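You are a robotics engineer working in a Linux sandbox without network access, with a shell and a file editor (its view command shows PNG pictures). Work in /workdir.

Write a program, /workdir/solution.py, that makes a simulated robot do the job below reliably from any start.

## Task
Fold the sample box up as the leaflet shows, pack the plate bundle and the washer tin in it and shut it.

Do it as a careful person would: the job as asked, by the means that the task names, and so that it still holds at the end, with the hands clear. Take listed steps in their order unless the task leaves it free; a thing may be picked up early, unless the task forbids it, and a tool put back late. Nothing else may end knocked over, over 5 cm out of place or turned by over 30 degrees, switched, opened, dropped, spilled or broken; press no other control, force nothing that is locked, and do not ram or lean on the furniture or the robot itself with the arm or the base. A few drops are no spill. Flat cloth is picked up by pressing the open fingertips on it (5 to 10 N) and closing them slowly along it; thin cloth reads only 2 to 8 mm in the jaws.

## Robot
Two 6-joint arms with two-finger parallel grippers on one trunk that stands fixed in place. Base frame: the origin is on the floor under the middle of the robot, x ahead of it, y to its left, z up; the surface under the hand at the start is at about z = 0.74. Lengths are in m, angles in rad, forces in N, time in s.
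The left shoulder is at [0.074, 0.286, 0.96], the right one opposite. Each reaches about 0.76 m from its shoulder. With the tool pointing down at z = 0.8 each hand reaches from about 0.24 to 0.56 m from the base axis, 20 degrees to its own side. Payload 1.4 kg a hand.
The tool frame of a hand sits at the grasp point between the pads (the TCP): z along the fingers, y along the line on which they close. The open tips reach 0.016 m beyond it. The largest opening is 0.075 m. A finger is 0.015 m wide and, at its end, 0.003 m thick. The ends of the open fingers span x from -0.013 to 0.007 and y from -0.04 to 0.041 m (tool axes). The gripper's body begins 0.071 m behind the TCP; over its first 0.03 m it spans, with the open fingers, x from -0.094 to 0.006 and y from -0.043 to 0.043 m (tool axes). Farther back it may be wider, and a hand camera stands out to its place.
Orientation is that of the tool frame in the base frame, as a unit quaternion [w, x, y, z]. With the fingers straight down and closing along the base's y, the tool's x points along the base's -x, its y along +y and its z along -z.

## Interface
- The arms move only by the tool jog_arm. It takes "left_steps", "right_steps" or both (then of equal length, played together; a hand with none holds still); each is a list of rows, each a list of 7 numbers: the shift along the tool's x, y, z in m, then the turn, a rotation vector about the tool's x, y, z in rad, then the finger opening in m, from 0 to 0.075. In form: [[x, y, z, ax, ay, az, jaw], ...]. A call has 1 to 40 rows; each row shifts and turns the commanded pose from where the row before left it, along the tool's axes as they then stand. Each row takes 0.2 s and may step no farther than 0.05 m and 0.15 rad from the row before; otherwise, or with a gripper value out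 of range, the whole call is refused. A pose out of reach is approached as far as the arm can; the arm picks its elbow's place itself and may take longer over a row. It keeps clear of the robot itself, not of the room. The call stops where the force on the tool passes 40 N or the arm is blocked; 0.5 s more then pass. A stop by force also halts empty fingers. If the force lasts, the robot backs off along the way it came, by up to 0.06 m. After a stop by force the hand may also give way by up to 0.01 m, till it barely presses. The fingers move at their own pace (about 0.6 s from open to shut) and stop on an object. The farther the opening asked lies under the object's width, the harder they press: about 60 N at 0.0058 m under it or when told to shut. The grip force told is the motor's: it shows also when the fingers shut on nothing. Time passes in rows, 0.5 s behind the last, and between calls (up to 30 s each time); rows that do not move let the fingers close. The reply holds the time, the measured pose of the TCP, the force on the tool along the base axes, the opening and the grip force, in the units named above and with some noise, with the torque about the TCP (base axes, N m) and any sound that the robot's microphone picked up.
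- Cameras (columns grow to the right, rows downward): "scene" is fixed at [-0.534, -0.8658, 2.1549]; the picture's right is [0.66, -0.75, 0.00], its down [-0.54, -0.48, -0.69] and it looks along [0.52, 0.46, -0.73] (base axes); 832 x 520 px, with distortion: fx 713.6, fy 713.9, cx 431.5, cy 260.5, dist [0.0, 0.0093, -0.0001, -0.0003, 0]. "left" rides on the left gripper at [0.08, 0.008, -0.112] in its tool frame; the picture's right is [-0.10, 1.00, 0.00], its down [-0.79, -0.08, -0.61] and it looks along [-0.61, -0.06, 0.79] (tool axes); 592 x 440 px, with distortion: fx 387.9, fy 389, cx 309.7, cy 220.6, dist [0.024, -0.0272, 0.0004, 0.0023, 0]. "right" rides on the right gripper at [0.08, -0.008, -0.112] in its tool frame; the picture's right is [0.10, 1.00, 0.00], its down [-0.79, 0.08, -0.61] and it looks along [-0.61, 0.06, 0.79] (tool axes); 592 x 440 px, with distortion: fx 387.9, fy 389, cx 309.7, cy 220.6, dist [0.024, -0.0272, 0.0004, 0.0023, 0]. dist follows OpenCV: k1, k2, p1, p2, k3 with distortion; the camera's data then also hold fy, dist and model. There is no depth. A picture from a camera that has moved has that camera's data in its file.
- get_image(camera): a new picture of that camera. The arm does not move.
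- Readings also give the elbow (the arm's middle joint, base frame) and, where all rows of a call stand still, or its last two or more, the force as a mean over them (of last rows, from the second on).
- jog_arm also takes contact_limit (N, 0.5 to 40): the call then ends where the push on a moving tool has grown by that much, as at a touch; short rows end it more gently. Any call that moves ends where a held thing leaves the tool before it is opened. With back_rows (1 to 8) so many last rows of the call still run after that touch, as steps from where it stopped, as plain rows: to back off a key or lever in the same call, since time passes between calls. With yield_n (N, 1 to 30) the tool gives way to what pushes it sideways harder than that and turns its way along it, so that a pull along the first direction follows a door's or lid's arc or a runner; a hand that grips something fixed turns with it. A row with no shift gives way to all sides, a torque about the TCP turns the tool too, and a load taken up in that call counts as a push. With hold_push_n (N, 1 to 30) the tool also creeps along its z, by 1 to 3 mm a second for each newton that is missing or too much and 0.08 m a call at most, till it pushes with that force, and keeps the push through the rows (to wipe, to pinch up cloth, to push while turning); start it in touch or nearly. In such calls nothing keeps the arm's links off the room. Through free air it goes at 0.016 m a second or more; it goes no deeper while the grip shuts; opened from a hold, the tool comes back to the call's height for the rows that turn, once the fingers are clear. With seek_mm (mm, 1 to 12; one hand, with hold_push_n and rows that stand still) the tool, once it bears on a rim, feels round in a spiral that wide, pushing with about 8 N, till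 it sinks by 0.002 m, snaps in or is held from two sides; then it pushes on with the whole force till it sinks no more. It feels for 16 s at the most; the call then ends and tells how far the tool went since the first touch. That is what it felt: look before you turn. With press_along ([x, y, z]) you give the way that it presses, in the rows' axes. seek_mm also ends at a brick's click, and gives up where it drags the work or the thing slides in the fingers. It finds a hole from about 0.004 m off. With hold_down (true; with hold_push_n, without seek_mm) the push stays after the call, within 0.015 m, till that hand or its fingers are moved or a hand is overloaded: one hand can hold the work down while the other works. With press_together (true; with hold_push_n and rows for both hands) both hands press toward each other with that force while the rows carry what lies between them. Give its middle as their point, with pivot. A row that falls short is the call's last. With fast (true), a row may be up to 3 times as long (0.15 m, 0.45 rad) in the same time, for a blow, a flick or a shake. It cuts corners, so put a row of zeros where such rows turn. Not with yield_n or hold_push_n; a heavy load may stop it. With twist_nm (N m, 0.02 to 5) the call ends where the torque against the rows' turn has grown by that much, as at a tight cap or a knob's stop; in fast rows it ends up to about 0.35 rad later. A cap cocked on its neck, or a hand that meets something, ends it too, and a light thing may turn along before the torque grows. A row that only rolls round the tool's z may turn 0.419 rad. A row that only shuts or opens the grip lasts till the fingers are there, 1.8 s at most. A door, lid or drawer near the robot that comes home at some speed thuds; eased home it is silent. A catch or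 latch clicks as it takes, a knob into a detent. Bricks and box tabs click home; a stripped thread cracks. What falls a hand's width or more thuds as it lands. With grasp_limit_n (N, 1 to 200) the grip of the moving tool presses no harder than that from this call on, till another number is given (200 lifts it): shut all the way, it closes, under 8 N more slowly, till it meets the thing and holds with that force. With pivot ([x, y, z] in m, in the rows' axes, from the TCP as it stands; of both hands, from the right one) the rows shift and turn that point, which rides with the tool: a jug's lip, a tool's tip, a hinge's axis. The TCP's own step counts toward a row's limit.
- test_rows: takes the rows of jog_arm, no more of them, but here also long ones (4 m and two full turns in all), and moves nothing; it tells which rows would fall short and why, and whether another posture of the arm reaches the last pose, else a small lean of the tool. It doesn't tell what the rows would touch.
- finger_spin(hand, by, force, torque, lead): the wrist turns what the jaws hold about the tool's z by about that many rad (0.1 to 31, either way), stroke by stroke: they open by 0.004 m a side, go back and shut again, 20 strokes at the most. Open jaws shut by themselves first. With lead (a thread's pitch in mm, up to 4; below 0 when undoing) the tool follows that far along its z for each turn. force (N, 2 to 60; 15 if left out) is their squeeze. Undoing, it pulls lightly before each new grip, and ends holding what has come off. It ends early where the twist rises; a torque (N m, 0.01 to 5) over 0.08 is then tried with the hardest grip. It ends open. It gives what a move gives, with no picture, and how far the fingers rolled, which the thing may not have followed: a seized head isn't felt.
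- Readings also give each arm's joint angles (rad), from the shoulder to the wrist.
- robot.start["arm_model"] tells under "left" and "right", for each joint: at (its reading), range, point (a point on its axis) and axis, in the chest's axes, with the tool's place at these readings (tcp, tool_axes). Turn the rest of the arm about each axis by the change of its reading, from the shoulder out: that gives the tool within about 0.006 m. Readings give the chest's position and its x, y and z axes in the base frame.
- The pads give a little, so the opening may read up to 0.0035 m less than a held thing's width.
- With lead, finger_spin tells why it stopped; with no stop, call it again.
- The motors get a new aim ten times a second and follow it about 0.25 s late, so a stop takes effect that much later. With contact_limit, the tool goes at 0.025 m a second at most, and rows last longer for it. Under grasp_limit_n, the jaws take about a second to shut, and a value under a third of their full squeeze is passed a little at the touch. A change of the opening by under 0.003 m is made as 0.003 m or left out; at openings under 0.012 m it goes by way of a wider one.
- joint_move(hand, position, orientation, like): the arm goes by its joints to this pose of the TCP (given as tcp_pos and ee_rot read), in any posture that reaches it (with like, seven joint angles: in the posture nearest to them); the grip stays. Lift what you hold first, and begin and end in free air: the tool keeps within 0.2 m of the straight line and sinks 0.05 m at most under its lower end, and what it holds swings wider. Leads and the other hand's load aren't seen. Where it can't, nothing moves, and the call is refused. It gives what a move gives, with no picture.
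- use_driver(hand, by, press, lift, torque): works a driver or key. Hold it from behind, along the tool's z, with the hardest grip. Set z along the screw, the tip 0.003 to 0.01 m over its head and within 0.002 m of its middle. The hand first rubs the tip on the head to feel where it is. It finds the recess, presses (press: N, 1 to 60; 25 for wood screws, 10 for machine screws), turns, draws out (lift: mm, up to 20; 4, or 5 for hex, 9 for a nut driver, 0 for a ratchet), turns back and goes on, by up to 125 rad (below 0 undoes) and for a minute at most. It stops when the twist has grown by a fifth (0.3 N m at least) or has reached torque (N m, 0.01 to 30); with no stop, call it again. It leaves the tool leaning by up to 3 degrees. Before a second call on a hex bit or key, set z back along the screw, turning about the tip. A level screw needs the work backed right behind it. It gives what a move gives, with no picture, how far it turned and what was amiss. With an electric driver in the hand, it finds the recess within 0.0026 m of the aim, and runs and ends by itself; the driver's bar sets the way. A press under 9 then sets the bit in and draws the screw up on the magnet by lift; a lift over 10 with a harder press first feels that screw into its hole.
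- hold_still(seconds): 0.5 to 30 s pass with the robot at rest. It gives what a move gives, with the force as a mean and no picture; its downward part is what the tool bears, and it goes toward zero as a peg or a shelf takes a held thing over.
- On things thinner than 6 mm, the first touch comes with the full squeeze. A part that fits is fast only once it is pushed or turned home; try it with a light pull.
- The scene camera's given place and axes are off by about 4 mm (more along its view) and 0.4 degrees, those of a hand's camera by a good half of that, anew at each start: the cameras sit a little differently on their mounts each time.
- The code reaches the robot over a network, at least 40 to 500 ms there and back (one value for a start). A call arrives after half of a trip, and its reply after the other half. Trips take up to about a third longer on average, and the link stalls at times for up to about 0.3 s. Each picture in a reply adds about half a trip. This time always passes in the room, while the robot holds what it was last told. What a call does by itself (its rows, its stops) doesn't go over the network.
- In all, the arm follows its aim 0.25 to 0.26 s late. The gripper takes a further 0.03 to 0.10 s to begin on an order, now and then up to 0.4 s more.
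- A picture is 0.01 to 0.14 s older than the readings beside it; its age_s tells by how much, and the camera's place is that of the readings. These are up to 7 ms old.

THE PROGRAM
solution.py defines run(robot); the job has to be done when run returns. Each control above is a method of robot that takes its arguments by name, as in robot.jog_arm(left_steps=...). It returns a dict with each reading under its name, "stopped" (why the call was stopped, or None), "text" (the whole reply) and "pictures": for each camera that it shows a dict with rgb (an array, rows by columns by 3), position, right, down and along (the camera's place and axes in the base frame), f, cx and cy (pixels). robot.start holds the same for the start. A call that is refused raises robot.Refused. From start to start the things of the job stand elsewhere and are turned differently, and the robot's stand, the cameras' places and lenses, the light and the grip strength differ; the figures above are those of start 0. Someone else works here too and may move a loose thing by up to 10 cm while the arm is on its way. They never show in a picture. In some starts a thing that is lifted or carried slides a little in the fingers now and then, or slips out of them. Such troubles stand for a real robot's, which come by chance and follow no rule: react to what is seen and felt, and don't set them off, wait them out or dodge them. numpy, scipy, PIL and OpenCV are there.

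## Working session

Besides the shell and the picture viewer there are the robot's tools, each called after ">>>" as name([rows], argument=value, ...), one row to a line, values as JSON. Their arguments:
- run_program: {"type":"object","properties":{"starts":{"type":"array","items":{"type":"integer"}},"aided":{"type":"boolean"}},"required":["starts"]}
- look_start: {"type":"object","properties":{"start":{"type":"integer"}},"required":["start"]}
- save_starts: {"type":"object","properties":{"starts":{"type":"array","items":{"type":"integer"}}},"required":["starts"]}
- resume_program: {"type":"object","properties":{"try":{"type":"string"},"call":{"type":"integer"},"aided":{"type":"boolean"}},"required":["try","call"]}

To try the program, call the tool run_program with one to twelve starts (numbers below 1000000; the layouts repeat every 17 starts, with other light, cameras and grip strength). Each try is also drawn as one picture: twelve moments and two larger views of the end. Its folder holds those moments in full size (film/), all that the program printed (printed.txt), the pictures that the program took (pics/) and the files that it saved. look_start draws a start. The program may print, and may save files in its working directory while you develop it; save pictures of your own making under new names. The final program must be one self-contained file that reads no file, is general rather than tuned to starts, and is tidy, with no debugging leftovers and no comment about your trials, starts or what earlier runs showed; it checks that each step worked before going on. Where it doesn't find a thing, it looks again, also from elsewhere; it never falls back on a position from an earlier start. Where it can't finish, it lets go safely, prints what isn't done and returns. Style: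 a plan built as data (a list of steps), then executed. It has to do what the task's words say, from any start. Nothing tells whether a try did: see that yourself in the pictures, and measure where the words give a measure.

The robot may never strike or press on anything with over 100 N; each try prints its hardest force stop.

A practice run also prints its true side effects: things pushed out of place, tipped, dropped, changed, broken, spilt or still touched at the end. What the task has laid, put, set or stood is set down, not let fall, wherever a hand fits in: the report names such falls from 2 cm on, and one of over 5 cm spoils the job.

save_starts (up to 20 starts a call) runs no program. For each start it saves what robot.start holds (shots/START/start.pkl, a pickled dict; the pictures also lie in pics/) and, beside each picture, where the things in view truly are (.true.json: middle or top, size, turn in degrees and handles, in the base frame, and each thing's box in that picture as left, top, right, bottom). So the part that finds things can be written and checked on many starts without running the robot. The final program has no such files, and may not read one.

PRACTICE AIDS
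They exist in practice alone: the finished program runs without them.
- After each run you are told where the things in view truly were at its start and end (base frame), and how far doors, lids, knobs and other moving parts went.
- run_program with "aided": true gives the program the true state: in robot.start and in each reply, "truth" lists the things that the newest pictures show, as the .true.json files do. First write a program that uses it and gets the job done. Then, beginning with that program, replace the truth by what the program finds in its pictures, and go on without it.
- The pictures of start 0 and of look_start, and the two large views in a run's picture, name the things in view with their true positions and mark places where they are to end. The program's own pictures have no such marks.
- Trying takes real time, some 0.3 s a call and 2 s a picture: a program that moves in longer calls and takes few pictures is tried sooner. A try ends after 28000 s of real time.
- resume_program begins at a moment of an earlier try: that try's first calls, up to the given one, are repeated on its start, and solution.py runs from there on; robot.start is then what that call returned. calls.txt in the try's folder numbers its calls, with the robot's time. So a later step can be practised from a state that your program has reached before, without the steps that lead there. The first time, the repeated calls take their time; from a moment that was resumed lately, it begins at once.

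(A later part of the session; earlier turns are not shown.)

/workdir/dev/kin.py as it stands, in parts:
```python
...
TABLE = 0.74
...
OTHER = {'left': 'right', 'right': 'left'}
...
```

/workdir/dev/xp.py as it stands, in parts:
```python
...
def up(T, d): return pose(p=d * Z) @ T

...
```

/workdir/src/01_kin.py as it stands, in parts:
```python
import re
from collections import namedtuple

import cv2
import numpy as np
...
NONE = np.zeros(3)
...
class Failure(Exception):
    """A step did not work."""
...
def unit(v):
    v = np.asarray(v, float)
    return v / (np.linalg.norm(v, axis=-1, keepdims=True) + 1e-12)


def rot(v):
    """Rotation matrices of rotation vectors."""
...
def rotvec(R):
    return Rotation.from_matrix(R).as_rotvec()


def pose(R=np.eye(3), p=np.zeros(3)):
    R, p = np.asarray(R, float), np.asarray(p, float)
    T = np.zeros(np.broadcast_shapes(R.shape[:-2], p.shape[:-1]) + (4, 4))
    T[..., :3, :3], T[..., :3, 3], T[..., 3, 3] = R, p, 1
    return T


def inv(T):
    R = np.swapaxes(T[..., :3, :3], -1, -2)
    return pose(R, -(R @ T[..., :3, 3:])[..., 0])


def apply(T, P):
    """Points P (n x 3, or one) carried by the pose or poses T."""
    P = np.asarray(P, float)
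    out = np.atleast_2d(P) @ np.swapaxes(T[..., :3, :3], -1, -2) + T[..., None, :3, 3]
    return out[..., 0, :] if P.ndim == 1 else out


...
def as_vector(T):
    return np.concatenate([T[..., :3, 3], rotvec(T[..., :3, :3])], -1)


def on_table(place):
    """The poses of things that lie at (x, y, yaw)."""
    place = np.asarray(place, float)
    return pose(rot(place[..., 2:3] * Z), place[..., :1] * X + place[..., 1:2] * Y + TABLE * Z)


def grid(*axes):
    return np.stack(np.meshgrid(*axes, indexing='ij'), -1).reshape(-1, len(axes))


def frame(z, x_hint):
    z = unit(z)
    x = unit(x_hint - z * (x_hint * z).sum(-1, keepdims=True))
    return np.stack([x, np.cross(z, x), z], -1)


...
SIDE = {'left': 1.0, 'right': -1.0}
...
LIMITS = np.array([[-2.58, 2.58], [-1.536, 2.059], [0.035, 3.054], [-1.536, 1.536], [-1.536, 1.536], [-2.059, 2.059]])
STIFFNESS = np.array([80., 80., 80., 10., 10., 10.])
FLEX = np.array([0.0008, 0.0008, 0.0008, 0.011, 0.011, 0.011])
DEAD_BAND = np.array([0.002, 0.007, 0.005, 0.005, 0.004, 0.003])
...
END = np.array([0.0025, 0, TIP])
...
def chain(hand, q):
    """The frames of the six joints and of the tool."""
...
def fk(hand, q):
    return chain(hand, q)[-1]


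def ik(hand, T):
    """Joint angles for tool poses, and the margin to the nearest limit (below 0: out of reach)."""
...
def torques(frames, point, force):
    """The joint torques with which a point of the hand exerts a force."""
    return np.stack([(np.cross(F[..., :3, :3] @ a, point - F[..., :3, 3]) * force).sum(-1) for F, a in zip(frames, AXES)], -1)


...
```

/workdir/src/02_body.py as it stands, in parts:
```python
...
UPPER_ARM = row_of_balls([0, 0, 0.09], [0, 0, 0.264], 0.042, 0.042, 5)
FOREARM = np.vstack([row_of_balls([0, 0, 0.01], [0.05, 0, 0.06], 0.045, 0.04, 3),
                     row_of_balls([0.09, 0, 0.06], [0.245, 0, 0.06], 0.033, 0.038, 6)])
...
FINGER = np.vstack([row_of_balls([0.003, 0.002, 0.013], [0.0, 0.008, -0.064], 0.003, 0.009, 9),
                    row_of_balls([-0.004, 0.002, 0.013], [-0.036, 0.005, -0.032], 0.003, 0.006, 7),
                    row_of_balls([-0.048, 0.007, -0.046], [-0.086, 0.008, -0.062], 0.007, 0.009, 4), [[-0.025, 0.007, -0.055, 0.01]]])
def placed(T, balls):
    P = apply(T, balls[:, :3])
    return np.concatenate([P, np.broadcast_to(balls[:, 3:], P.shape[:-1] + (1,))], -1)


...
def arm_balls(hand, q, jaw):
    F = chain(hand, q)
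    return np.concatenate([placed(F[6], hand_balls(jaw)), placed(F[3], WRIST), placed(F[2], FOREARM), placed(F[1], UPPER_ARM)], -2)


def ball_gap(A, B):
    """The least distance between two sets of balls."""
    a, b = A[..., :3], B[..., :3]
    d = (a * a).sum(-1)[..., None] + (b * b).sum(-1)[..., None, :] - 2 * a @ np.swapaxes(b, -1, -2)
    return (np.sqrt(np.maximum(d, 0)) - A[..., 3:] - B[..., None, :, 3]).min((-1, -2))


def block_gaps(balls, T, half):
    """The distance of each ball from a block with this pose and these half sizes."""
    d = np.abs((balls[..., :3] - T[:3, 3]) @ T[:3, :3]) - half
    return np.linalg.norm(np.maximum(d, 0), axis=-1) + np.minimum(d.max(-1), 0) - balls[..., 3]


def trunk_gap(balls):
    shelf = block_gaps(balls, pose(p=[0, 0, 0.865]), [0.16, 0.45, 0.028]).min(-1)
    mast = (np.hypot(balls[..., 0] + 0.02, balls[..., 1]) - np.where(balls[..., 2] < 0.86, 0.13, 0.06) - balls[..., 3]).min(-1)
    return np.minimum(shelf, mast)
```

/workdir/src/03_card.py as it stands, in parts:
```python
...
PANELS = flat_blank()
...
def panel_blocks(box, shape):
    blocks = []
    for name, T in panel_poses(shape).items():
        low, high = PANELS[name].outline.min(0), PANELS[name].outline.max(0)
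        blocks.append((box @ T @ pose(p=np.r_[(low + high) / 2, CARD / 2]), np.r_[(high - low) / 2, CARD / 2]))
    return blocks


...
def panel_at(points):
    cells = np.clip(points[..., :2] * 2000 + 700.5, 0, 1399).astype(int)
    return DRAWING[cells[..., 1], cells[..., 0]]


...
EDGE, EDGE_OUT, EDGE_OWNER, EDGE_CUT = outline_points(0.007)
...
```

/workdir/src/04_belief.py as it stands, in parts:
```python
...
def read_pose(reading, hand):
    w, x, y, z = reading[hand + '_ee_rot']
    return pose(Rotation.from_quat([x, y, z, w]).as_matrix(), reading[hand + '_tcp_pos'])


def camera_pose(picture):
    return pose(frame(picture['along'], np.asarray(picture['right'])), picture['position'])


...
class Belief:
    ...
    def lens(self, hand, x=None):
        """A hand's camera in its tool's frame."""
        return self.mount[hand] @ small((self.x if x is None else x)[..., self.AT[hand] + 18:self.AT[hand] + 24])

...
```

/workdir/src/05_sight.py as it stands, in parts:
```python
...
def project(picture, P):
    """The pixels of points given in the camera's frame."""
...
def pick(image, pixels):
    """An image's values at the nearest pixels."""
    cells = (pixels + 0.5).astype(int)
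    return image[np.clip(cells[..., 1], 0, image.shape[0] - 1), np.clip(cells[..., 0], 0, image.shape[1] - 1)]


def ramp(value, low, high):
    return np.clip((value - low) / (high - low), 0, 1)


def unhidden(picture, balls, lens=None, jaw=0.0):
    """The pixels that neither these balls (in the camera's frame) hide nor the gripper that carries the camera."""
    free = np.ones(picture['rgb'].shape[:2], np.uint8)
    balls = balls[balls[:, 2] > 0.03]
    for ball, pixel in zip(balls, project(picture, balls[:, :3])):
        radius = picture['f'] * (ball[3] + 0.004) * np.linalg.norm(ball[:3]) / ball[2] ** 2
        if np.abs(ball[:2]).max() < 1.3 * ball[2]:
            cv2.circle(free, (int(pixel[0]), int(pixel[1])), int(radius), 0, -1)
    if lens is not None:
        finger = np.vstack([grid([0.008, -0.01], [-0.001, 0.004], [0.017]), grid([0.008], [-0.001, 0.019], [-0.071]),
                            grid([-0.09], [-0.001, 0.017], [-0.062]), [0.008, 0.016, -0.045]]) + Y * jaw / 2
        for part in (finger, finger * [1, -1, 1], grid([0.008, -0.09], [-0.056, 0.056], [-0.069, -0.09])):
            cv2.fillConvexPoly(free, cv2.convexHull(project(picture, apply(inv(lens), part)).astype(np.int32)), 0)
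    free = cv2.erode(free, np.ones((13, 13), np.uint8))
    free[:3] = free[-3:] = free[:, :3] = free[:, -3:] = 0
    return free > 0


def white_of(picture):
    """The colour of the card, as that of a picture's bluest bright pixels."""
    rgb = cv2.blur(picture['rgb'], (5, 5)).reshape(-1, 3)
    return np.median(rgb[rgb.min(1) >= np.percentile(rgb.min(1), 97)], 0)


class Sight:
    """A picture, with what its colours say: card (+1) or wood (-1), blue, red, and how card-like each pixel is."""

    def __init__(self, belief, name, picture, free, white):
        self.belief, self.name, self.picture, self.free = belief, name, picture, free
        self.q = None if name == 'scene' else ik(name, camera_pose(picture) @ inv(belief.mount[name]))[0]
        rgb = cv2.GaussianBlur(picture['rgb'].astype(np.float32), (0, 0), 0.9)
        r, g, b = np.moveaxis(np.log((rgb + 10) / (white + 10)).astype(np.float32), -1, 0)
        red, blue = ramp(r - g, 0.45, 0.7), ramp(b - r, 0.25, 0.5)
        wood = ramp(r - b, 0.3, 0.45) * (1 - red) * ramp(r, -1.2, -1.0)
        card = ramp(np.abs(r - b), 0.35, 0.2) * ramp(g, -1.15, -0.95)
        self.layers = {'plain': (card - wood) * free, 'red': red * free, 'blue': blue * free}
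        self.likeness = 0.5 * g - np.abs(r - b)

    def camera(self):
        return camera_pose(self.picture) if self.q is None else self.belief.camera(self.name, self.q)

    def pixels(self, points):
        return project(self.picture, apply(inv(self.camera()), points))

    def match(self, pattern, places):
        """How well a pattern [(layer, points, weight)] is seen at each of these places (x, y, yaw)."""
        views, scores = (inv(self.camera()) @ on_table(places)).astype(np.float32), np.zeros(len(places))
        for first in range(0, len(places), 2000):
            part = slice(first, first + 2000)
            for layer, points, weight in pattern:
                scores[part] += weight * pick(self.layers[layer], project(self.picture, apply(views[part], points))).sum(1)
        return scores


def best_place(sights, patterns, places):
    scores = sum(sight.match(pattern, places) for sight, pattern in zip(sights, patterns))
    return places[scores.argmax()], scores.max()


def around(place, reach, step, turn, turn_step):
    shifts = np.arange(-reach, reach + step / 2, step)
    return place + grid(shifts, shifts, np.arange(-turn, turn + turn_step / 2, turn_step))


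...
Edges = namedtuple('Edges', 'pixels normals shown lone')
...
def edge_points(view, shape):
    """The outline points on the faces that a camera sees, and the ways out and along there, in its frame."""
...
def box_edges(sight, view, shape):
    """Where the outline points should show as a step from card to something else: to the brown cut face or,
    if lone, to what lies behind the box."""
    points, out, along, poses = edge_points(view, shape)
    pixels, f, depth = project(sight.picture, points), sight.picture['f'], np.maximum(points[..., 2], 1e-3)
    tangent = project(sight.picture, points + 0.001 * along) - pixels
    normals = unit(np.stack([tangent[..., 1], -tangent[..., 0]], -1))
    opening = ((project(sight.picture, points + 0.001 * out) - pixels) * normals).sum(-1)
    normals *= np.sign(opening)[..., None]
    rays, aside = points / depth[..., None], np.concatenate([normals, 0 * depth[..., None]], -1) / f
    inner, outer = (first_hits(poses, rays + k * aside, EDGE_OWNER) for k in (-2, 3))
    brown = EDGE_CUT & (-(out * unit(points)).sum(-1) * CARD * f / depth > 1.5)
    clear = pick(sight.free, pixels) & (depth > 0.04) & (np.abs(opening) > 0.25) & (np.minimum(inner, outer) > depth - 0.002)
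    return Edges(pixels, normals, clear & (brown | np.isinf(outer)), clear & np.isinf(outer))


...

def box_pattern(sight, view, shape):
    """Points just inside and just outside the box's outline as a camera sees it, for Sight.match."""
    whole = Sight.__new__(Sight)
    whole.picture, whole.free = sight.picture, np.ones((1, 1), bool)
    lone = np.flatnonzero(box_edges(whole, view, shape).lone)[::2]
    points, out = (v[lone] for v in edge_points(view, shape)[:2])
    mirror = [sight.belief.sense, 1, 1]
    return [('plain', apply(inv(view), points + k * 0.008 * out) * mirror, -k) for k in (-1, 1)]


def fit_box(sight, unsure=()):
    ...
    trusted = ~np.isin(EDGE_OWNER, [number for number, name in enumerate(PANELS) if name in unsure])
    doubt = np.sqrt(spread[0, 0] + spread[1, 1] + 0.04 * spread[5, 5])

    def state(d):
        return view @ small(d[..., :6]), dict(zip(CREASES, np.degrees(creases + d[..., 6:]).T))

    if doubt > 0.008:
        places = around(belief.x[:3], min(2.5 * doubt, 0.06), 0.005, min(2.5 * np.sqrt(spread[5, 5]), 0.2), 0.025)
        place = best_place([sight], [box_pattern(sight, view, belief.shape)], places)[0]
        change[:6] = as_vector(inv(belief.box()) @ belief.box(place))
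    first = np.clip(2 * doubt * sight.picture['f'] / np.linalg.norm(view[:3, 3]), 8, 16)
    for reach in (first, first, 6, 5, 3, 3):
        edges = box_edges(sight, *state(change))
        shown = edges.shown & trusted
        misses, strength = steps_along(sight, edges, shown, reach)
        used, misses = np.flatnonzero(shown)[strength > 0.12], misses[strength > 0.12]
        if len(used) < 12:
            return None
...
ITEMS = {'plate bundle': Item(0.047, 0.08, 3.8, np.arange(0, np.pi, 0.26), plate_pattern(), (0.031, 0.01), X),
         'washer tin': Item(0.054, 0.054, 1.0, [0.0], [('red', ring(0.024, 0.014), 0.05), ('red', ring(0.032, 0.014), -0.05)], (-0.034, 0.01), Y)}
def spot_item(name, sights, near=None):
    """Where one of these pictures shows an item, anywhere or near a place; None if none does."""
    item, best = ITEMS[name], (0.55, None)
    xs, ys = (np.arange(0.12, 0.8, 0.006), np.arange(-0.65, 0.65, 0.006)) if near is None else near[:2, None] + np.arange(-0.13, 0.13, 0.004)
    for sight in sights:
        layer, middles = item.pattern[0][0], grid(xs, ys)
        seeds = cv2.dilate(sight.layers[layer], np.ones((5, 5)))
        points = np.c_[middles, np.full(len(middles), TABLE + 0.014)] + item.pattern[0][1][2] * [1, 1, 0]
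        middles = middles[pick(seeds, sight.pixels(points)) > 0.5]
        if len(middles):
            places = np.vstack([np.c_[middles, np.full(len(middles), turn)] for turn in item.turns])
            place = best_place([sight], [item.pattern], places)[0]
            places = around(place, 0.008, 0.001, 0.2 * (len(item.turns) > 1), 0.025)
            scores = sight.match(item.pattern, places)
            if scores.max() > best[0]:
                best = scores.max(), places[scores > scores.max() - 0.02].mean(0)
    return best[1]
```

```bash
cd /workdir; cat > src/06_rig.py <<'E'


# ---------------------------------------------------------------- moving the arms

MOST_LEAD = 0.1, 0.29
Aim = namedtuple('Aim', 'pose jaw force at step', defaults=(NONE, END, 0.02))


def tips_at(R, point, across=0.0):
    """The tool pose that puts the finger ends (or the point that far across them) there."""
    return pose(R, point - R @ END - R[..., 1] * np.asarray(across)[..., None])


def shifted(aim, shift):
    return aim._replace(pose=pose(p=shift) @ aim.pose)


def blend(A, B, share):
    """Poses between A and B; the finger ends go straight."""
    R = A[:3, :3] @ rot(share[:, None] * rotvec(A[:3, :3].T @ B[:3, :3]))
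    a, b = apply(A, END), apply(B, END)
    return tips_at(R, a + share[:, None] * (b - a))


def lead(hand, q, force, at):
    """How far the joints must be asked beyond their places for a point of the tool to exert a force, and what share
    of the force they can be asked for."""
    frames = chain(hand, q)
    point = frames[6][..., :3, 3] + (frames[6][..., :3, :3] @ at[..., None])[..., 0]
    extra = torques(frames, point, force) * (1 / STIFFNESS + FLEX)
    change = fk(hand, q + extra) - frames[6]
    far, turned = np.linalg.norm(change[..., :3, 3], axis=-1), np.linalg.norm(change[..., :3, :3], axis=(-1, -2)) / np.sqrt(2)
    share = 1 / np.maximum(1, np.maximum(far / MOST_LEAD[0], turned / MOST_LEAD[1]))
    return extra * share[..., None], share


def joint_paths(ways):
    """Postures, a row apart, that lead each hand of {hand: [postures]} through its own, all ending together."""
    marks = {h: np.r_[0, np.cumsum(np.abs(np.diff(qs, axis=0) * [1.4, 1.4, 1.4, 1, 1, 1]).max(1) + 1e-6)] for h, qs in ways.items()}
    share = np.linspace(0, 1, 2 + int(max(m[-1] for m in marks.values()) / 0.12))
    return {h: np.stack([np.interp(share * marks[h][-1], marks[h], q) for q in np.transpose(qs)], 1) for h, qs in ways.items()}


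class Rig:
    """Moves the soft arms to true poses: it asks for as much more as friction and the wanted force take up."""

    def __init__(self, robot, belief):
        self.robot, self.belief, self.reading, self.carrying = robot, belief, robot.start, None
        self.jaw = {h: min(0.075, self.opening(h)) for h in SIDE}
        self.sent, self.q, self.lag, self.aim = {}, {}, {}, {}
        self.settle()

    def opening(self, hand):
        return self.reading[hand + '_grip_width']

    def joints(self, hand):
        return ik(hand, read_pose(self.reading, hand))[0]

    def tool(self, hand):
        load = STIFFNESS * (ik(hand, self.sent[hand])[0] - self.joints(hand))
        return self.belief.tool(hand, self.joints(hand) - FLEX * load)

    def miss(self, hand):
        """How far the working finger's end is from where it is meant to be."""
        aim = self.aim[hand]
        return apply(self.tool(hand), aim.at) - apply(aim.pose, aim.at)

    def anchor(self, hand):
        """Makes the commanded pose that of the readings."""
        T = self.sent[hand] = read_pose(self.reading, hand)
        x, y, z, w = Rotation.from_matrix(T[:3, :3]).as_quat()
        with suppress(self.robot.Refused):
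            self.reading = self.robot.joint_move(hand=hand, position=T[:3, 3].tolist(), orientation=[w, x, y, z])

    def settle(self):
        """Takes the arms as they stand."""
        for h in SIDE:
            self.anchor(h)
            self.q[h], self.lag[h] = ik(h, self.sent[h])[0], np.zeros(6)
            self.aim[h] = Aim(self.belief.tool(h, self.q[h]), self.jaw[h])

    def commands(self, hand, qs, loads):
        out = []
        for q, extra in zip(qs, lead(hand, qs, loads[:, :3], loads[:, 3:])[0]):
            self.lag[hand] = np.clip(self.lag[hand] + 4 * (q - self.q[hand]), -DEAD_BAND, DEAD_BAND)
            self.q[hand] = q
            out.append(np.clip(q + extra + self.lag[hand], LIMITS[:, 0] + 0.01, LIMITS[:, 1] - 0.01))
        return fk(hand, np.array(out))

    def rows(self, goals):
        """Splits {hand: [(pose, opening)]} into rows: the goal's number, {hand: row} and {hand: pose after it}."""
        at = {h: self.sent[h] for h in goals}
        for number, goal in enumerate(zip(*goals.values())):
            steps = [as_vector(inv(at[h]) @ T) for h, (T, _) in zip(goals, goal)]
            count = 1 + int(max(max(np.linalg.norm(s[:3]) / 0.045, np.linalg.norm(s[3:]) / 0.14) for s in steps))
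            for poses in zip(*(blend(at[h], T, np.arange(1, count + 1) / count) for h, (T, _) in zip(goals, goal))):
                row = {h: as_vector(inv(at[h]) @ T).tolist() + [float(jaw)] for h, T, (_, jaw) in zip(goals, poses, goal)}
                at = dict(zip(goals, poses))
                yield number, row, at

    def send(self, goals, **options):
        """Commands {hand: [(pose, opening)]}. A stop because card left a grip drops the push of both hands;
        that is taken up again."""
        rows = list(self.rows(goals))
        for first in range(0, len(rows), 40):
            part = rows[first:first + 40]
            self.reading = self.robot.jog_arm(**{h + '_steps': [row[h] for _, row, _ in part] for h in goals}, **options)
            why = self.reading['stopped'] or ('out of reach' if 'out of reach' in self.reading['text'] else None)
            stop_row = re.search(r'in row (\d+)', why or '')
            number, row, at = part[min(int(stop_row.group(1)), len(part)) - 1 if stop_row else -1]
            for h in goals:
                self.sent[h], self.jaw[h] = at[h], row[h][6]
            if why and 'left the tool' in why and not self.carrying:
                pushes = {h: [(self.sent[h], self.jaw[h])] * 2 for h in SIDE}
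                for h in SIDE:
                    self.anchor(h)
                self.send(pushes)
                return self.send({h: goal[number:] for h, goal in goals.items()}, **options)
            if why:
                self.settle()
                raise Failure('an arm was stopped: ' + why)

    def move(self, ways, **options):
        """Leads the hands through {hand: [aims]} in straight lines, in step with each other."""
        poses, jaws, loads = ({h: [] for h in ways} for _ in range(3))
        at = dict(self.aim)
        for aims in zip(*ways.values()):
            count = np.ceil(max(max(np.linalg.norm(apply(aim.pose, END) - apply(at[h].pose, END)) / aim.step,
                                    np.linalg.norm(as_vector(inv(at[h].pose) @ aim.pose)[3:]) / 0.12,
                                    np.linalg.norm(aim.force - at[h].force) / 3, 1) for h, aim in zip(ways, aims)))
            share = np.arange(1, count + 1) / count
            for h, aim in zip(ways, aims):
                now, at[h] = at[h], aim
                poses[h] += list(blend(now.pose, aim.pose, share))
                jaws[h] += list(now.jaw + share * (aim.jaw - now.jaw))
                loads[h] += list(np.linspace(np.r_[now.force, now.at], np.r_[aim.force, aim.at], len(share) + 1)[1:])
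        postures = {h: self.belief.joints(h, np.array(poses[h])) for h in ways}
        if min(margin.min() for _, margin in postures.values()) < 0:
            raise Failure('a hand cannot reach')
        self.aim = at
        self.send({h: list(zip(self.commands(h, postures[h][0], np.array(loads[h])), jaws[h])) for h in ways}, **options)

    def swing(self, paths, aims):
        """Leads the hands by their joints along {hand: postures} to {hand: aim}."""
        self.aim = {**self.aim, **aims}
        self.send({h: [(T, aims[h].jaw) for T in self.commands(h, qs[1:], np.zeros((len(qs) - 1, 6)))] for h, qs in paths.items()})

    def grip(self, hand, jaw, rows=4, **options):
        """Opens or shuts the fingers where they stand."""
        self.aim[hand] = self.aim[hand]._replace(jaw=jaw)
        self.send({hand: [(self.sent[hand], jaw)] * rows}, **options)
        return self.opening(hand)

    def wait(self, seconds):
        self.reading = self.robot.hold_still(seconds=seconds)
E
python3 - <<'E'
import re
p='/workdir/src/01_kin.py'; s=open(p).read()
s=s.replace("from collections import namedtuple\n","from collections import namedtuple\nfrom contextlib import suppress\n")
open(p,'w').write(s)
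E
python3 - <<'E'
import json,glob,numpy as np,pickle
for s in range(17):
    st=pickle.load(open(f'/workdir/shots/{s}/start.pkl','rb'))
    print(s, np.round(st['left_tcp_pos'],2), np.round(st['right_tcp_pos'],2), np.round(st['left_ee_rot'],1),np.round(st['right_ee_rot'],1), np.round(st['chest position'],3))
E
```

```text
0 [0.27 0.06 0.95] [ 0.29 -0.56  0.95] [0. 0. 1. 0.] [ 0.  0.  1. -0.] [0.   0.   0.96]
1 [0.32 0.1  0.95] [ 0.32 -0.54  0.95] [ 0.  0.  1. -0.] [ 0.  0.  1. -0.] [0.   0.   0.96]
2 [0.33 0.21 0.95] [ 0.28 -0.44  0.99] [ 0. -0.  1. -0.] [-0.  0.  1. -0.] [0.   0.   0.96]
3 [0.31 0.38 0.95] [ 0.22 -0.61  0.96] [-0. -0.  1.  0.] [-0.  0.  1. -0.] [-0.    0.    0.96]
4 [0.27 0.44 0.99] [ 0.25 -0.48  1.  ] [-0.  0.  1.  0.] [ 0.  0.  1. -0.] [ 0.   -0.    0.96]
5 [0.36 0.17 0.95] [ 0.26 -0.47  1.02] [0. 0. 1. 0.] [ 0.  0.  1. -0.] [-0.    0.    0.96]
6 [0.29 0.41 0.95] [ 0.31 -0.25  1.01] [-0. -0.  1.  0.] [0. 0. 1. 0.] [0.   0.   0.96]
7 [0.3  0.13 1.  ] [ 0.29 -0.17  0.98] [-0.  0.  1. -0.] [0. 0. 1. 0.] [-0.    0.    0.96]
8 [0.27 0.04 0.95] [ 0.23 -0.5   0.98] [ 0.  0.  1. -0.] [-0.  0.  1. -0.] [ 0.   -0.    0.96]
9 [0.3  0.55 0.95] [ 0.35 -0.5   0.95] [ 0. -0.  1.  0.] [ 0.  0.  1. -0.] [ 0.   -0.    0.96]
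10 [0.29 0.43 0.99] [ 0.29 -0.57  0.95] [-0. -0.  1.  0.] [-0.  0.  1. -0.] [-0.    0.    0.96]
11 [0.28 0.43 0.99] [ 0.23 -0.5   0.98] [-0.  0.  1.  0.] [-0.  0.  1. -0.] [-0.   -0.    0.96]
12 [0.3  0.41 0.99] [ 0.26 -0.59  0.95] [ 0. -0.  1.  0.] [ 0.  0.  1. -0.] [0.   0.   0.96]
13 [0.33 0.21 0.97] [ 0.34 -0.5   0.95] [ 0.  0.  1. -0.] [ 0.  0.  1. -0.] [-0.   -0.    0.96]
14 [0.33 0.52 0.95] [ 0.36 -0.16  0.95] [-0. -0.  1.  0.] [0. 0. 1. 0.] [-0.    0.    0.96]
15 [0.33 0.08 0.95] [ 0.32 -0.23  0.95] [ 0. -0.  1.  0.] [0. 0. 1. 0.] [0.   0.   0.96]
16 [0.34 0.2  0.95] [ 0.27 -0.06  1.  ] [0. 0. 1. 0.] [ 0. -0.  1.  0.] [0.   0.   0.96]
```

```bash
cd /workdir; cat > src/07_plan.py <<'E'


# ---------------------------------------------------------------- the table and what stands on it

class Room:
    """A map of the table: its near edge, the low things on it and the tall ones at the back, which lean away."""

    CELL = 0.005
    XS, YS = np.arange(0.05, 0.95, CELL), np.arange(-0.8, 0.8, CELL)
    POINTS = grid(XS, YS, [TABLE])

    def __init__(self):
        self.edge, self.items = 0.0, {}
        self.tall = self.distances(self.POINTS[:, 0].reshape(len(self.XS), -1) > 0.45)
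        self.low = np.ones_like(self.tall)

    def distances(self, taken):
        return distance_transform_edt(~taken) * self.CELL if taken.any() else np.ones(taken.shape)

    def draw(self, sights, box):
        """Makes the map from pictures: a spot is free if one of them shows wood there."""
        def cells(values):
            return np.reshape(values, (len(self.XS), -1))

        def cleaned(mask, size):
            return cv2.morphologyEx(mask.astype(np.uint8), cv2.MORPH_OPEN, np.ones((size, size), np.uint8)) > 0

        plain, seen = (np.array([pick(layer(s), s.pixels(self.POINTS)) for s in sights]) for layer in (lambda s: s.layers['plain'], lambda s: s.free))
        wood = cleaned(cells(plain.min(0) < -0.5), 3)
        rows = wood[:, wood.sum(0) > 20]
        self.edge = np.percentile(self.XS[rows.argmax(0)], 30)
        blank = cells(panel_at(apply(inv(box), self.POINTS)) >= 0)
        free = wood | (self.distances(blank) < 0.015) | (self.XS < self.edge + 0.02)[:, None]
        for name in self.items:
            free |= cells(block_gaps(np.c_[self.POINTS, np.zeros(len(self.POINTS))], *self.item_block(name)) < 0.02)
        taken = cleaned(~free, 5)
        white = cells(np.maximum(plain, 0).sum(0) > 0.6 * seen.sum(0))
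        self.tall = self.distances(np.maximum.accumulate(cleaned(taken & white, 7), 0))
        self.low = self.distances(taken)

    def item_block(self, name):
        return on_table(self.items[name]) @ pose(p=0.008 * Z), np.array([ITEMS[name].length / 2, ITEMS[name].across / 2, 0.008])

    def lookup(self, field, x, y):
        return pick(field, np.stack([y - self.YS[0], x - self.XS[0]], -1) / self.CELL)

    def gap(self, balls):
        """The least distance of some balls from what stands on the table for good."""
        x, y, height, radius = np.moveaxis(balls - [0, 0, TABLE, 0], -1, 0)
        tall = np.maximum(0.9 * self.lookup(self.tall, x - 0.45 * height, y), height - 0.28)
        return (np.minimum(tall, np.maximum(self.lookup(self.low, x, y), height - 0.045)) - radius).min(-1)

    def item_gap(self, balls, but=()):
        gaps = [block_gaps(balls, *self.item_block(name)).min(-1) for name in self.items if name not in but]
        return np.min(gaps, 0) if gaps else np.ones(balls.shape[:-2])


# ---------------------------------------------------------------- choosing how to hold the hands, and how to get there

Key = namedtuple('Key', 'point jaw force finger tilt shape step then', defaults=(NONE, NONE, NONE, None, 0.02, 0))
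Key.__doc__ = """A moment of a stroke, in the box's frame: where the finger on the side `finger` ends (or the middle between
both), the force exerted, a turn added to the hand's stance, the box's shape by then, the length of a row on the way there,
and how many seconds to stay (or FEEL: to take the height felt there as the table's)."""
FEEL = -1
Stroke = namedtuple('Stroke', 'keys stances costs touches leave', defaults=((), ()))
Stroke.__doc__ = """Keys, the stances to choose from with their costs, what the fingers may touch, and the keys to let go with."""

GAZE = unit([-0.45, 0, 0.9])
PARK = {h: Aim(tips_at(frame(-Z, -X - 0.6 * SIDE[h] * Y), np.array([0.28, 0.5 * SIDE[h], 0.98])), 0.075) for h in SIDE}
IMPOSSIBLE = 100


def key_across(stance, key):
    return key.jaw / 2 * np.sign(stance[..., 1] @ key.finger)


def key_pose(box, stance, key):
    R = rot(key.tilt) @ stance
    lowest_corner = np.maximum(0.008 * R[..., 2:, 0], -0.002 * R[..., 2:, 0])
    return box @ tips_at(R, key.point + lowest_corner * Z, key_across(stance, key)) * [1, np.linalg.det(box), 1, 1]


def strain(gap, wanted):
    return 3 * np.maximum(0, 1 - gap / wanted) ** 2 + IMPOSSIBLE * (gap < 0)


class Planner:
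    """Knows what stands in the arms' way."""

    def __init__(self, rig, room):
        self.rig, self.belief, self.room = rig, rig.belief, room

    def room_gap(self, balls):
        return np.minimum(self.room.gap(balls), trunk_gap(balls) - 0.008)

    def work_gap(self, balls, box, shape=None, touches=()):
        """The gap to table, box and items; the finger ends may touch, and whole fingers the things named."""
        index, count = np.arange(balls.shape[-2]), len(FINGER)
        ends = (index < 2 * count) & (FINGER[index % count, 2] > -0.004) & bool(touches)
        gap = np.minimum((balls[..., ~ends, 2] - balls[..., ~ends, 3] - TABLE).min(-1), self.room.item_gap(balls, touches))
        lowest = (balls[..., 2] - balls[..., 3]).reshape(-1, len(index)).min(0)
        for name, (T, half) in zip(PANELS, panel_blocks(box, shape or self.belief.shape)):
            used = ~(index < 2 * count if name in touches else ends) & (lowest < T[2, 3] + np.abs(T[2, :3]) @ half + 0.03)
            if used.any():
                gap = np.minimum(gap, block_gaps(balls[..., used, :], T, half).min(-1))
        return gap

    def free_gap(self, balls):
        return np.minimum(self.room_gap(balls), self.work_gap(balls, self.belief.box()))

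    def resting(self, hand):
        return arm_balls(hand, self.rig.q[hand], self.rig.aim[hand].jaw)

    def rate(self, hand, stroke, box, keep=40):
        """The best stances for a stroke, their costs, and the arm's shape at each key, as it is and as it is commanded."""
        q, margin = self.belief.joints(hand, np.stack([key_pose(box, stroke.stances, key) for key in stroke.keys], 1))
        extra, share = lead(hand, q, np.array([box[:3, :3] @ key.force for key in stroke.keys]), END)
        asked = q + extra
        spare = np.minimum(asked - LIMITS[:, 0], LIMITS[:, 1] - asked).min(-1)
        cost = stroke.costs + 8 * (1 - share.min(1)) ** 2 + strain(np.minimum(margin, spare + 0.1).min(1) - 0.04, 0.2)
        cost += IMPOSSIBLE * any(key.force[2] < -8 and apply(box, key.point)[0] < self.room.edge + 0.008 for key in stroke.keys)
        fit = np.argsort(cost)[:5 * keep]
        room, work, shapes = 1.0, 1.0, []
        for i, key in enumerate(stroke.keys):
            balls, ahead = arm_balls(hand, q[fit, i], key.jaw), arm_balls(hand, asked[fit, i], key.jaw)
            room = np.minimum(room, np.minimum(self.room_gap(balls), trunk_gap(ahead) - 0.006))
            work = np.minimum(work, self.work_gap(balls, box, key.shape, stroke.touches))
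            shapes.append(np.concatenate([balls, ahead], 1).astype(np.float32))
        cost = cost[fit] + strain(room, 0.025) + strain(work, 0.008)
        best = np.argsort(cost)[:keep]
        return stroke.stances[fit[best]], cost[best], np.stack(shapes, 1)[best]

    def choose(self, strokes, box, worst=IMPOSSIBLE):
        """The cost and the stances of {hand: stroke}. A second hand stays at its last key if it is one that lets go later;
        else both go in step."""
        (hand, stroke), *rest = strokes.items()
        stances, costs, shapes = self.rate(hand, stroke, box)
        if not rest or costs.min() >= worst:
            return costs.min(), {hand: stances[costs.argmin()]}
        others, other_costs, other_shapes = self.rate(*rest[0], box, 80)
        other_shapes = other_shapes[:, -1:] if rest[0][1].leave else other_shapes
        bounds = costs[:, None] + other_costs + strain(ball_gap(shapes[:, None, 1::4, ::7], other_shapes[:, 1::4, ::7] if other_shapes.shape[1] > 1
                                                                else other_shapes[:, :, ::7]).min(-1), 0.03)
        best = worst, None
        for i, j in zip(*np.unravel_index(np.argsort(bounds, None)[:200], bounds.shape)):
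            if bounds[i, j] < best[0]:
                cost = costs[i] + other_costs[j] + strain(ball_gap(shapes[i], other_shapes[j]).min(), 0.03)
                best = min(best, (cost, {hand: stances[i], OTHER[hand]: others[j]}), key=lambda b: b[0])
        return best

    def best_of(self, options, box):
        """The cost, the strokes and the stances of the best of [{hand: stroke}]."""
        best = IMPOSSIBLE, None, None
        for strokes in options:
            cost, stances = self.choose(strokes, box, best[0])
            if cost < best[0]:
                best = cost, strokes, stances
            if best[0] < 0.4:
                break
        return best

    def aim(self, stance, key):
        box = self.belief.box()
        force = box[:3, :3] @ key.force
        if key.point[2] < 0.004 and apply(box, key.point)[0] < self.room.edge + 0.004:
            force = force * [1, 1, 0]
        return Aim(key_pose(box, stance, key), key.jaw, force, END + self.belief.sense * key_across(stance, key) * Y, key.step)

    def viewpoint(self, hand, target, azimuth, distance, lean=-0.15, cant=0.0, other=None):
        """A free pose from which a hand's camera looks at a point, nearly from this way (as for the left hand) and distance."""
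        changes = grid(np.arange(-4, 5) * 0.25, [-0.15, 0, 0.15, 0.3], [0, 0.04, 0.08, 0.13])
        azimuths, leans, distances = (changes + [azimuth, lean, distance]).T[..., None]
        R = frame(-Z + 0 * leans, rot(azimuths * SIDE[hand] * Z) @ X) @ rot(leans * Y) @ rot(cant * SIDE[hand] * X)
        T = pose(R, target - distances * (R @ GAZE) - R @ self.belief.lens(hand)[:3, 3])
        q, margin = self.belief.joints(hand, T)
        balls = arm_balls(hand, q, 0.075)
        cost = changes ** 2 @ [1, 6, 40] + strain(margin - 0.05, 0.2) + strain(self.free_gap(balls) - 0.015, 0.03)
        if other:
            cost += strain(ball_gap(balls, arm_balls(OTHER[hand], self.belief.joints(OTHER[hand], other.pose)[0], 0.075)) - 0.02, 0.06)
        return Aim(T[cost.argmin()], 0.075) if cost.min() < IMPOSSIBLE else PARK[hand]

    def slack(self, hand, paths, jaw, other):
        """By how much each path is clearer than it has to be; toward its ends it need be no clearer than they are."""
        balls = arm_balls(hand, paths, max(jaw, self.rig.aim[hand].jaw))
        gaps = np.minimum(self.free_gap(balls), ball_gap(balls, other))
        share, wanted = np.linspace(0, 1, gaps.shape[-1]), 0.045 if self.rig.carrying == hand else 0.025
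        ends = np.minimum(wanted, gaps[..., [0, -1]] - 0.2 * np.abs(gaps[..., [0, -1]])) - wanted
        return (gaps - wanted + 0.002 - ends[..., :1] * ramp(share, 0.25, 0) - ends[..., 1:] * ramp(share, 0.75, 1)).min(-1)

    def route(self, hand, goal, jaw):
        """Postures that lead clear of everything to the goal, straight or by way of one between; None if there are none."""
        start, other, share = self.rig.q[hand], self.resting(OTHER[hand]), np.linspace(0, 1, 25)[:, None]
        if ball_gap(arm_balls(hand, goal, jaw), other) < 0.012:
            return None
        if self.slack(hand, start + share * (goal - start), jaw, other) > 0:
            return [start, goal]
        rng, best = np.random.default_rng(0), (-0.012, None)
        for spread in (0.15, 0.25, 0.35, 0.5, 0.7):
            vias = (start + goal) / 2 + spread * (rng.normal(size=(30, 6)) * [0.7, 0.7, 0.7, 1, 0.7, 0.7] + [0, -1, 0, 0, 0, 0])
            vias = np.clip(vias, LIMITS[:, 0] + 0.15, LIMITS[:, 1] - 0.15)
            vias = vias[ik(hand, fk(hand, vias))[1] > 0.1, None]
            slack = self.slack(hand, start + ramp(share, 0, 0.5) * (vias - start) + ramp(share, 0.5, 1) * (goal - vias), jaw, other)
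            best = max(best, (slack.max(), [start, vias[slack.argmax(), 0], goal]), key=lambda b: b[0])
            if best[0] > 0:
                break
        return best[1]

    def travel(self, aims):
        """Brings the hands to {hand: aim}: together if the straight ways are free, else one after the other."""
        rig, legs = self.rig, list(aims.items())
        if len(aims) == 2:
            paths = joint_paths({h: [rig.q[h], self.belief.joints(h, aim.pose)[0]] for h, aim in legs})
            if all(self.slack(h, paths[h], aim.jaw, arm_balls(OTHER[h], paths[OTHER[h]], 0.075)) > 0 for h, aim in legs):
                return rig.swing(paths, aims)
        aside = OTHER[legs[0][0]]
        for order in (legs, legs[::-1], [(aside, PARK[aside])] + legs):
            for hand, aim in order:
                if rig.aim[hand] is not aim:
                    postures = self.route(hand, self.belief.joints(hand, aim.pose)[0], aim.jaw)
                    if postures is None:
                        break
                    rig.swing(joint_paths({hand: postures}), {hand: aim})
            else:
                return
        raise Failure('a hand finds no free way')
E
python3 - <<'E'
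p='/workdir/src/05_sight.py'; s=open(p).read()
old=s[s.index("def unhidden("):s.index("def white_of")]
new='''def unhidden(picture, balls, lens, jaw):
    """The pixels that neither these balls (in the camera's frame) hide nor the gripper that carries the camera."""
    free = np.ones(picture['rgb'].shape[:2], np.uint8)
    balls = balls[np.abs(balls[:, :2]).max(1) < 1.3 * balls[:, 2] - 0.03]
    for ball, pixel in zip(balls, project(picture, balls[:, :3])):
        radius = picture['f'] * (ball[3] + 0.004) * np.linalg.norm(ball[:3]) / ball[2] ** 2
        cv2.circle(free, (int(pixel[0]), int(pixel[1])), int(radius), 0, -1)
    finger = np.vstack([grid([0.008, -0.01], [-0.001, 0.004], [0.017]), grid([0.008], [-0.001, 0.019], [-0.071]),
                        grid([-0.09], [-0.001, 0.017], [-0.062]), [0.008, 0.016, -0.045]]) + Y * jaw / 2
    for part in (finger, finger * [1, -1, 1], grid([0.008, -0.09], [-0.056, 0.056], [-0.069, -0.09])):
        cv2.fillConvexPoly(free, cv2.convexHull(project(picture, apply(inv(lens), part)).astype(np.int32)), 0)
    free = cv2.erode(free, np.ones((13, 13), np.uint8))
    free[:3] = free[-3:] = free[:, :3] = free[:, -3:] = 0
    return free > 0


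'''
s=s.replace(old,new)
old=s[s.index("class Sight:"):s.index("    def pixels(self")]
new='''class Sight:
    """A hand's picture, with what its colours say: card (+1) or wood (-1), blue, red, and how card-like each pixel is."""

    def __init__(self, belief, hand, picture, white, jaw, other_arm):
        self.belief, self.hand, self.picture = belief, hand, picture
        self.q = ik(hand, camera_pose(picture) @ inv(belief.mount[hand]))[0]
        arms = np.vstack([other_arm, arm_balls(hand, self.q, jaw)[-len(FOREARM) - len(UPPER_ARM):]])
        self.free = unhidden(picture, placed(inv(self.camera()), arms), belief.lens(hand), jaw)
        rgb = cv2.GaussianBlur(picture['rgb'].astype(np.float32), (0, 0), 0.9)
        r, g, b = np.moveaxis(np.log((rgb + 10) / (white + 10)).astype(np.float32), -1, 0)
        red, blue = ramp(r - g, 0.45, 0.7), ramp(b - r, 0.25, 0.5)
        wood = ramp(r - b, 0.3, 0.45) * (1 - red) * ramp(r, -1.2, -1.0)
        card = ramp(np.abs(r - b), 0.35, 0.2) * ramp(g, -1.15, -0.95)
        self.layers = {'plain': (card - wood) * self.free, 'red': red * self.free, 'blue': blue * self.free}
        self.likeness = 0.5 * g - np.abs(r - b)

    def camera(self):
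        return self.belief.camera(self.hand, self.q)

    def view(self):
        return self.belief.view(self.hand, self.q)

'''
s=s.replace(old,new)
s=s.replace('''def best_place(sights, patterns, places):
    scores = sum(sight.match(pattern, places) for sight, pattern in zip(sights, patterns))
    return places[scores.argmax()], scores.max()
''','''def best_place(sight, pattern, places):
    scores = sight.match(pattern, places)
    return scores.max(), places[scores.argmax()]
''')
s=s.replace('''    clear = pick(sight.free, pixels) & (depth > 0.04) & (np.abs(opening) > 0.25) & (np.minimum(inner, outer) > depth - 0.002)
    return Edges(pixels, normals, clear & (brown | np.isinf(outer)), clear & np.isinf(outer))''','''    clear = (depth > 0.04) & (np.abs(opening) > 0.25) & (np.minimum(inner, outer) > depth - 0.002)
    return Edges(pixels, normals, clear & (brown | np.isinf(outer)) & pick(sight.free, pixels), clear & np.isinf(outer))''')
old=s[s.index("def box_pattern("):s.index("    def state(d):")]
new='''def box_pattern(sight, view, apart):
    """Points just inside and just outside the box's outline as a camera sees it, for Sight.match."""
    shape = sight.belief.shape
    lone = np.flatnonzero(box_edges(sight, view, shape).lone)[::3]
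    points, out = (v[lone] for v in edge_points(view, shape)[:2])
    return [('plain', apply(inv(view), points + k * apart * out) * [sight.belief.sense, 1, 1], -k / max(len(lone), 1) / 2) for k in (-1, 1)]


def fit_box(sight, unsure=()):
    """Fits the camera's view of the box and the creases to the edges in a picture, leaving out the unsure panels."""
    belief = sight.belief
    view, creases, spread = sight.view(), np.radians(list(belief.shape.values())), belief.spread(sight.hand, sight.q)
    prior, change = np.linalg.inv(2 * spread), np.zeros(len(spread))
    trusted = ~np.isin(EDGE_OWNER, [number for number, name in enumerate(PANELS) if name in unsure])
    doubt = np.sqrt(spread[0, 0] + spread[1, 1] + 0.04 * spread[5, 5])

'''
s=s.replace(old,new)
s=s.replace("place = best_place([sight], [box_pattern(sight, view, belief.shape)], places)[0]\n        change[:6] = as_vector(inv(belief.box()) @ belief.box(place))","change[:6] = as_vector(inv(belief.box()) @ belief.box(best_place(sight, box_pattern(sight, view, 0.008), places)[1]))")
s=s.replace("place = best_place([sight], [item.pattern], places)[0]\n            places = around(place,","places = around(best_place(sight, item.pattern, places)[1],")
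open(p,'w').write(s)
E
grep -n "best_place\|sight.name" src/*.py
```

```text
src/05_sight.py:83:def best_place(sight, pattern, places):
src/05_sight.py:201:        change[:6] = as_vector(inv(belief.box()) @ belief.box(best_place(sight, box_pattern(sight, view, 0.008), places)[1]))
src/05_sight.py:268:            places = around(best_place(sight, item.pattern, places)[1], 0.008, 0.001, 0.2 * (len(item.turns) > 1), 0.025)
```

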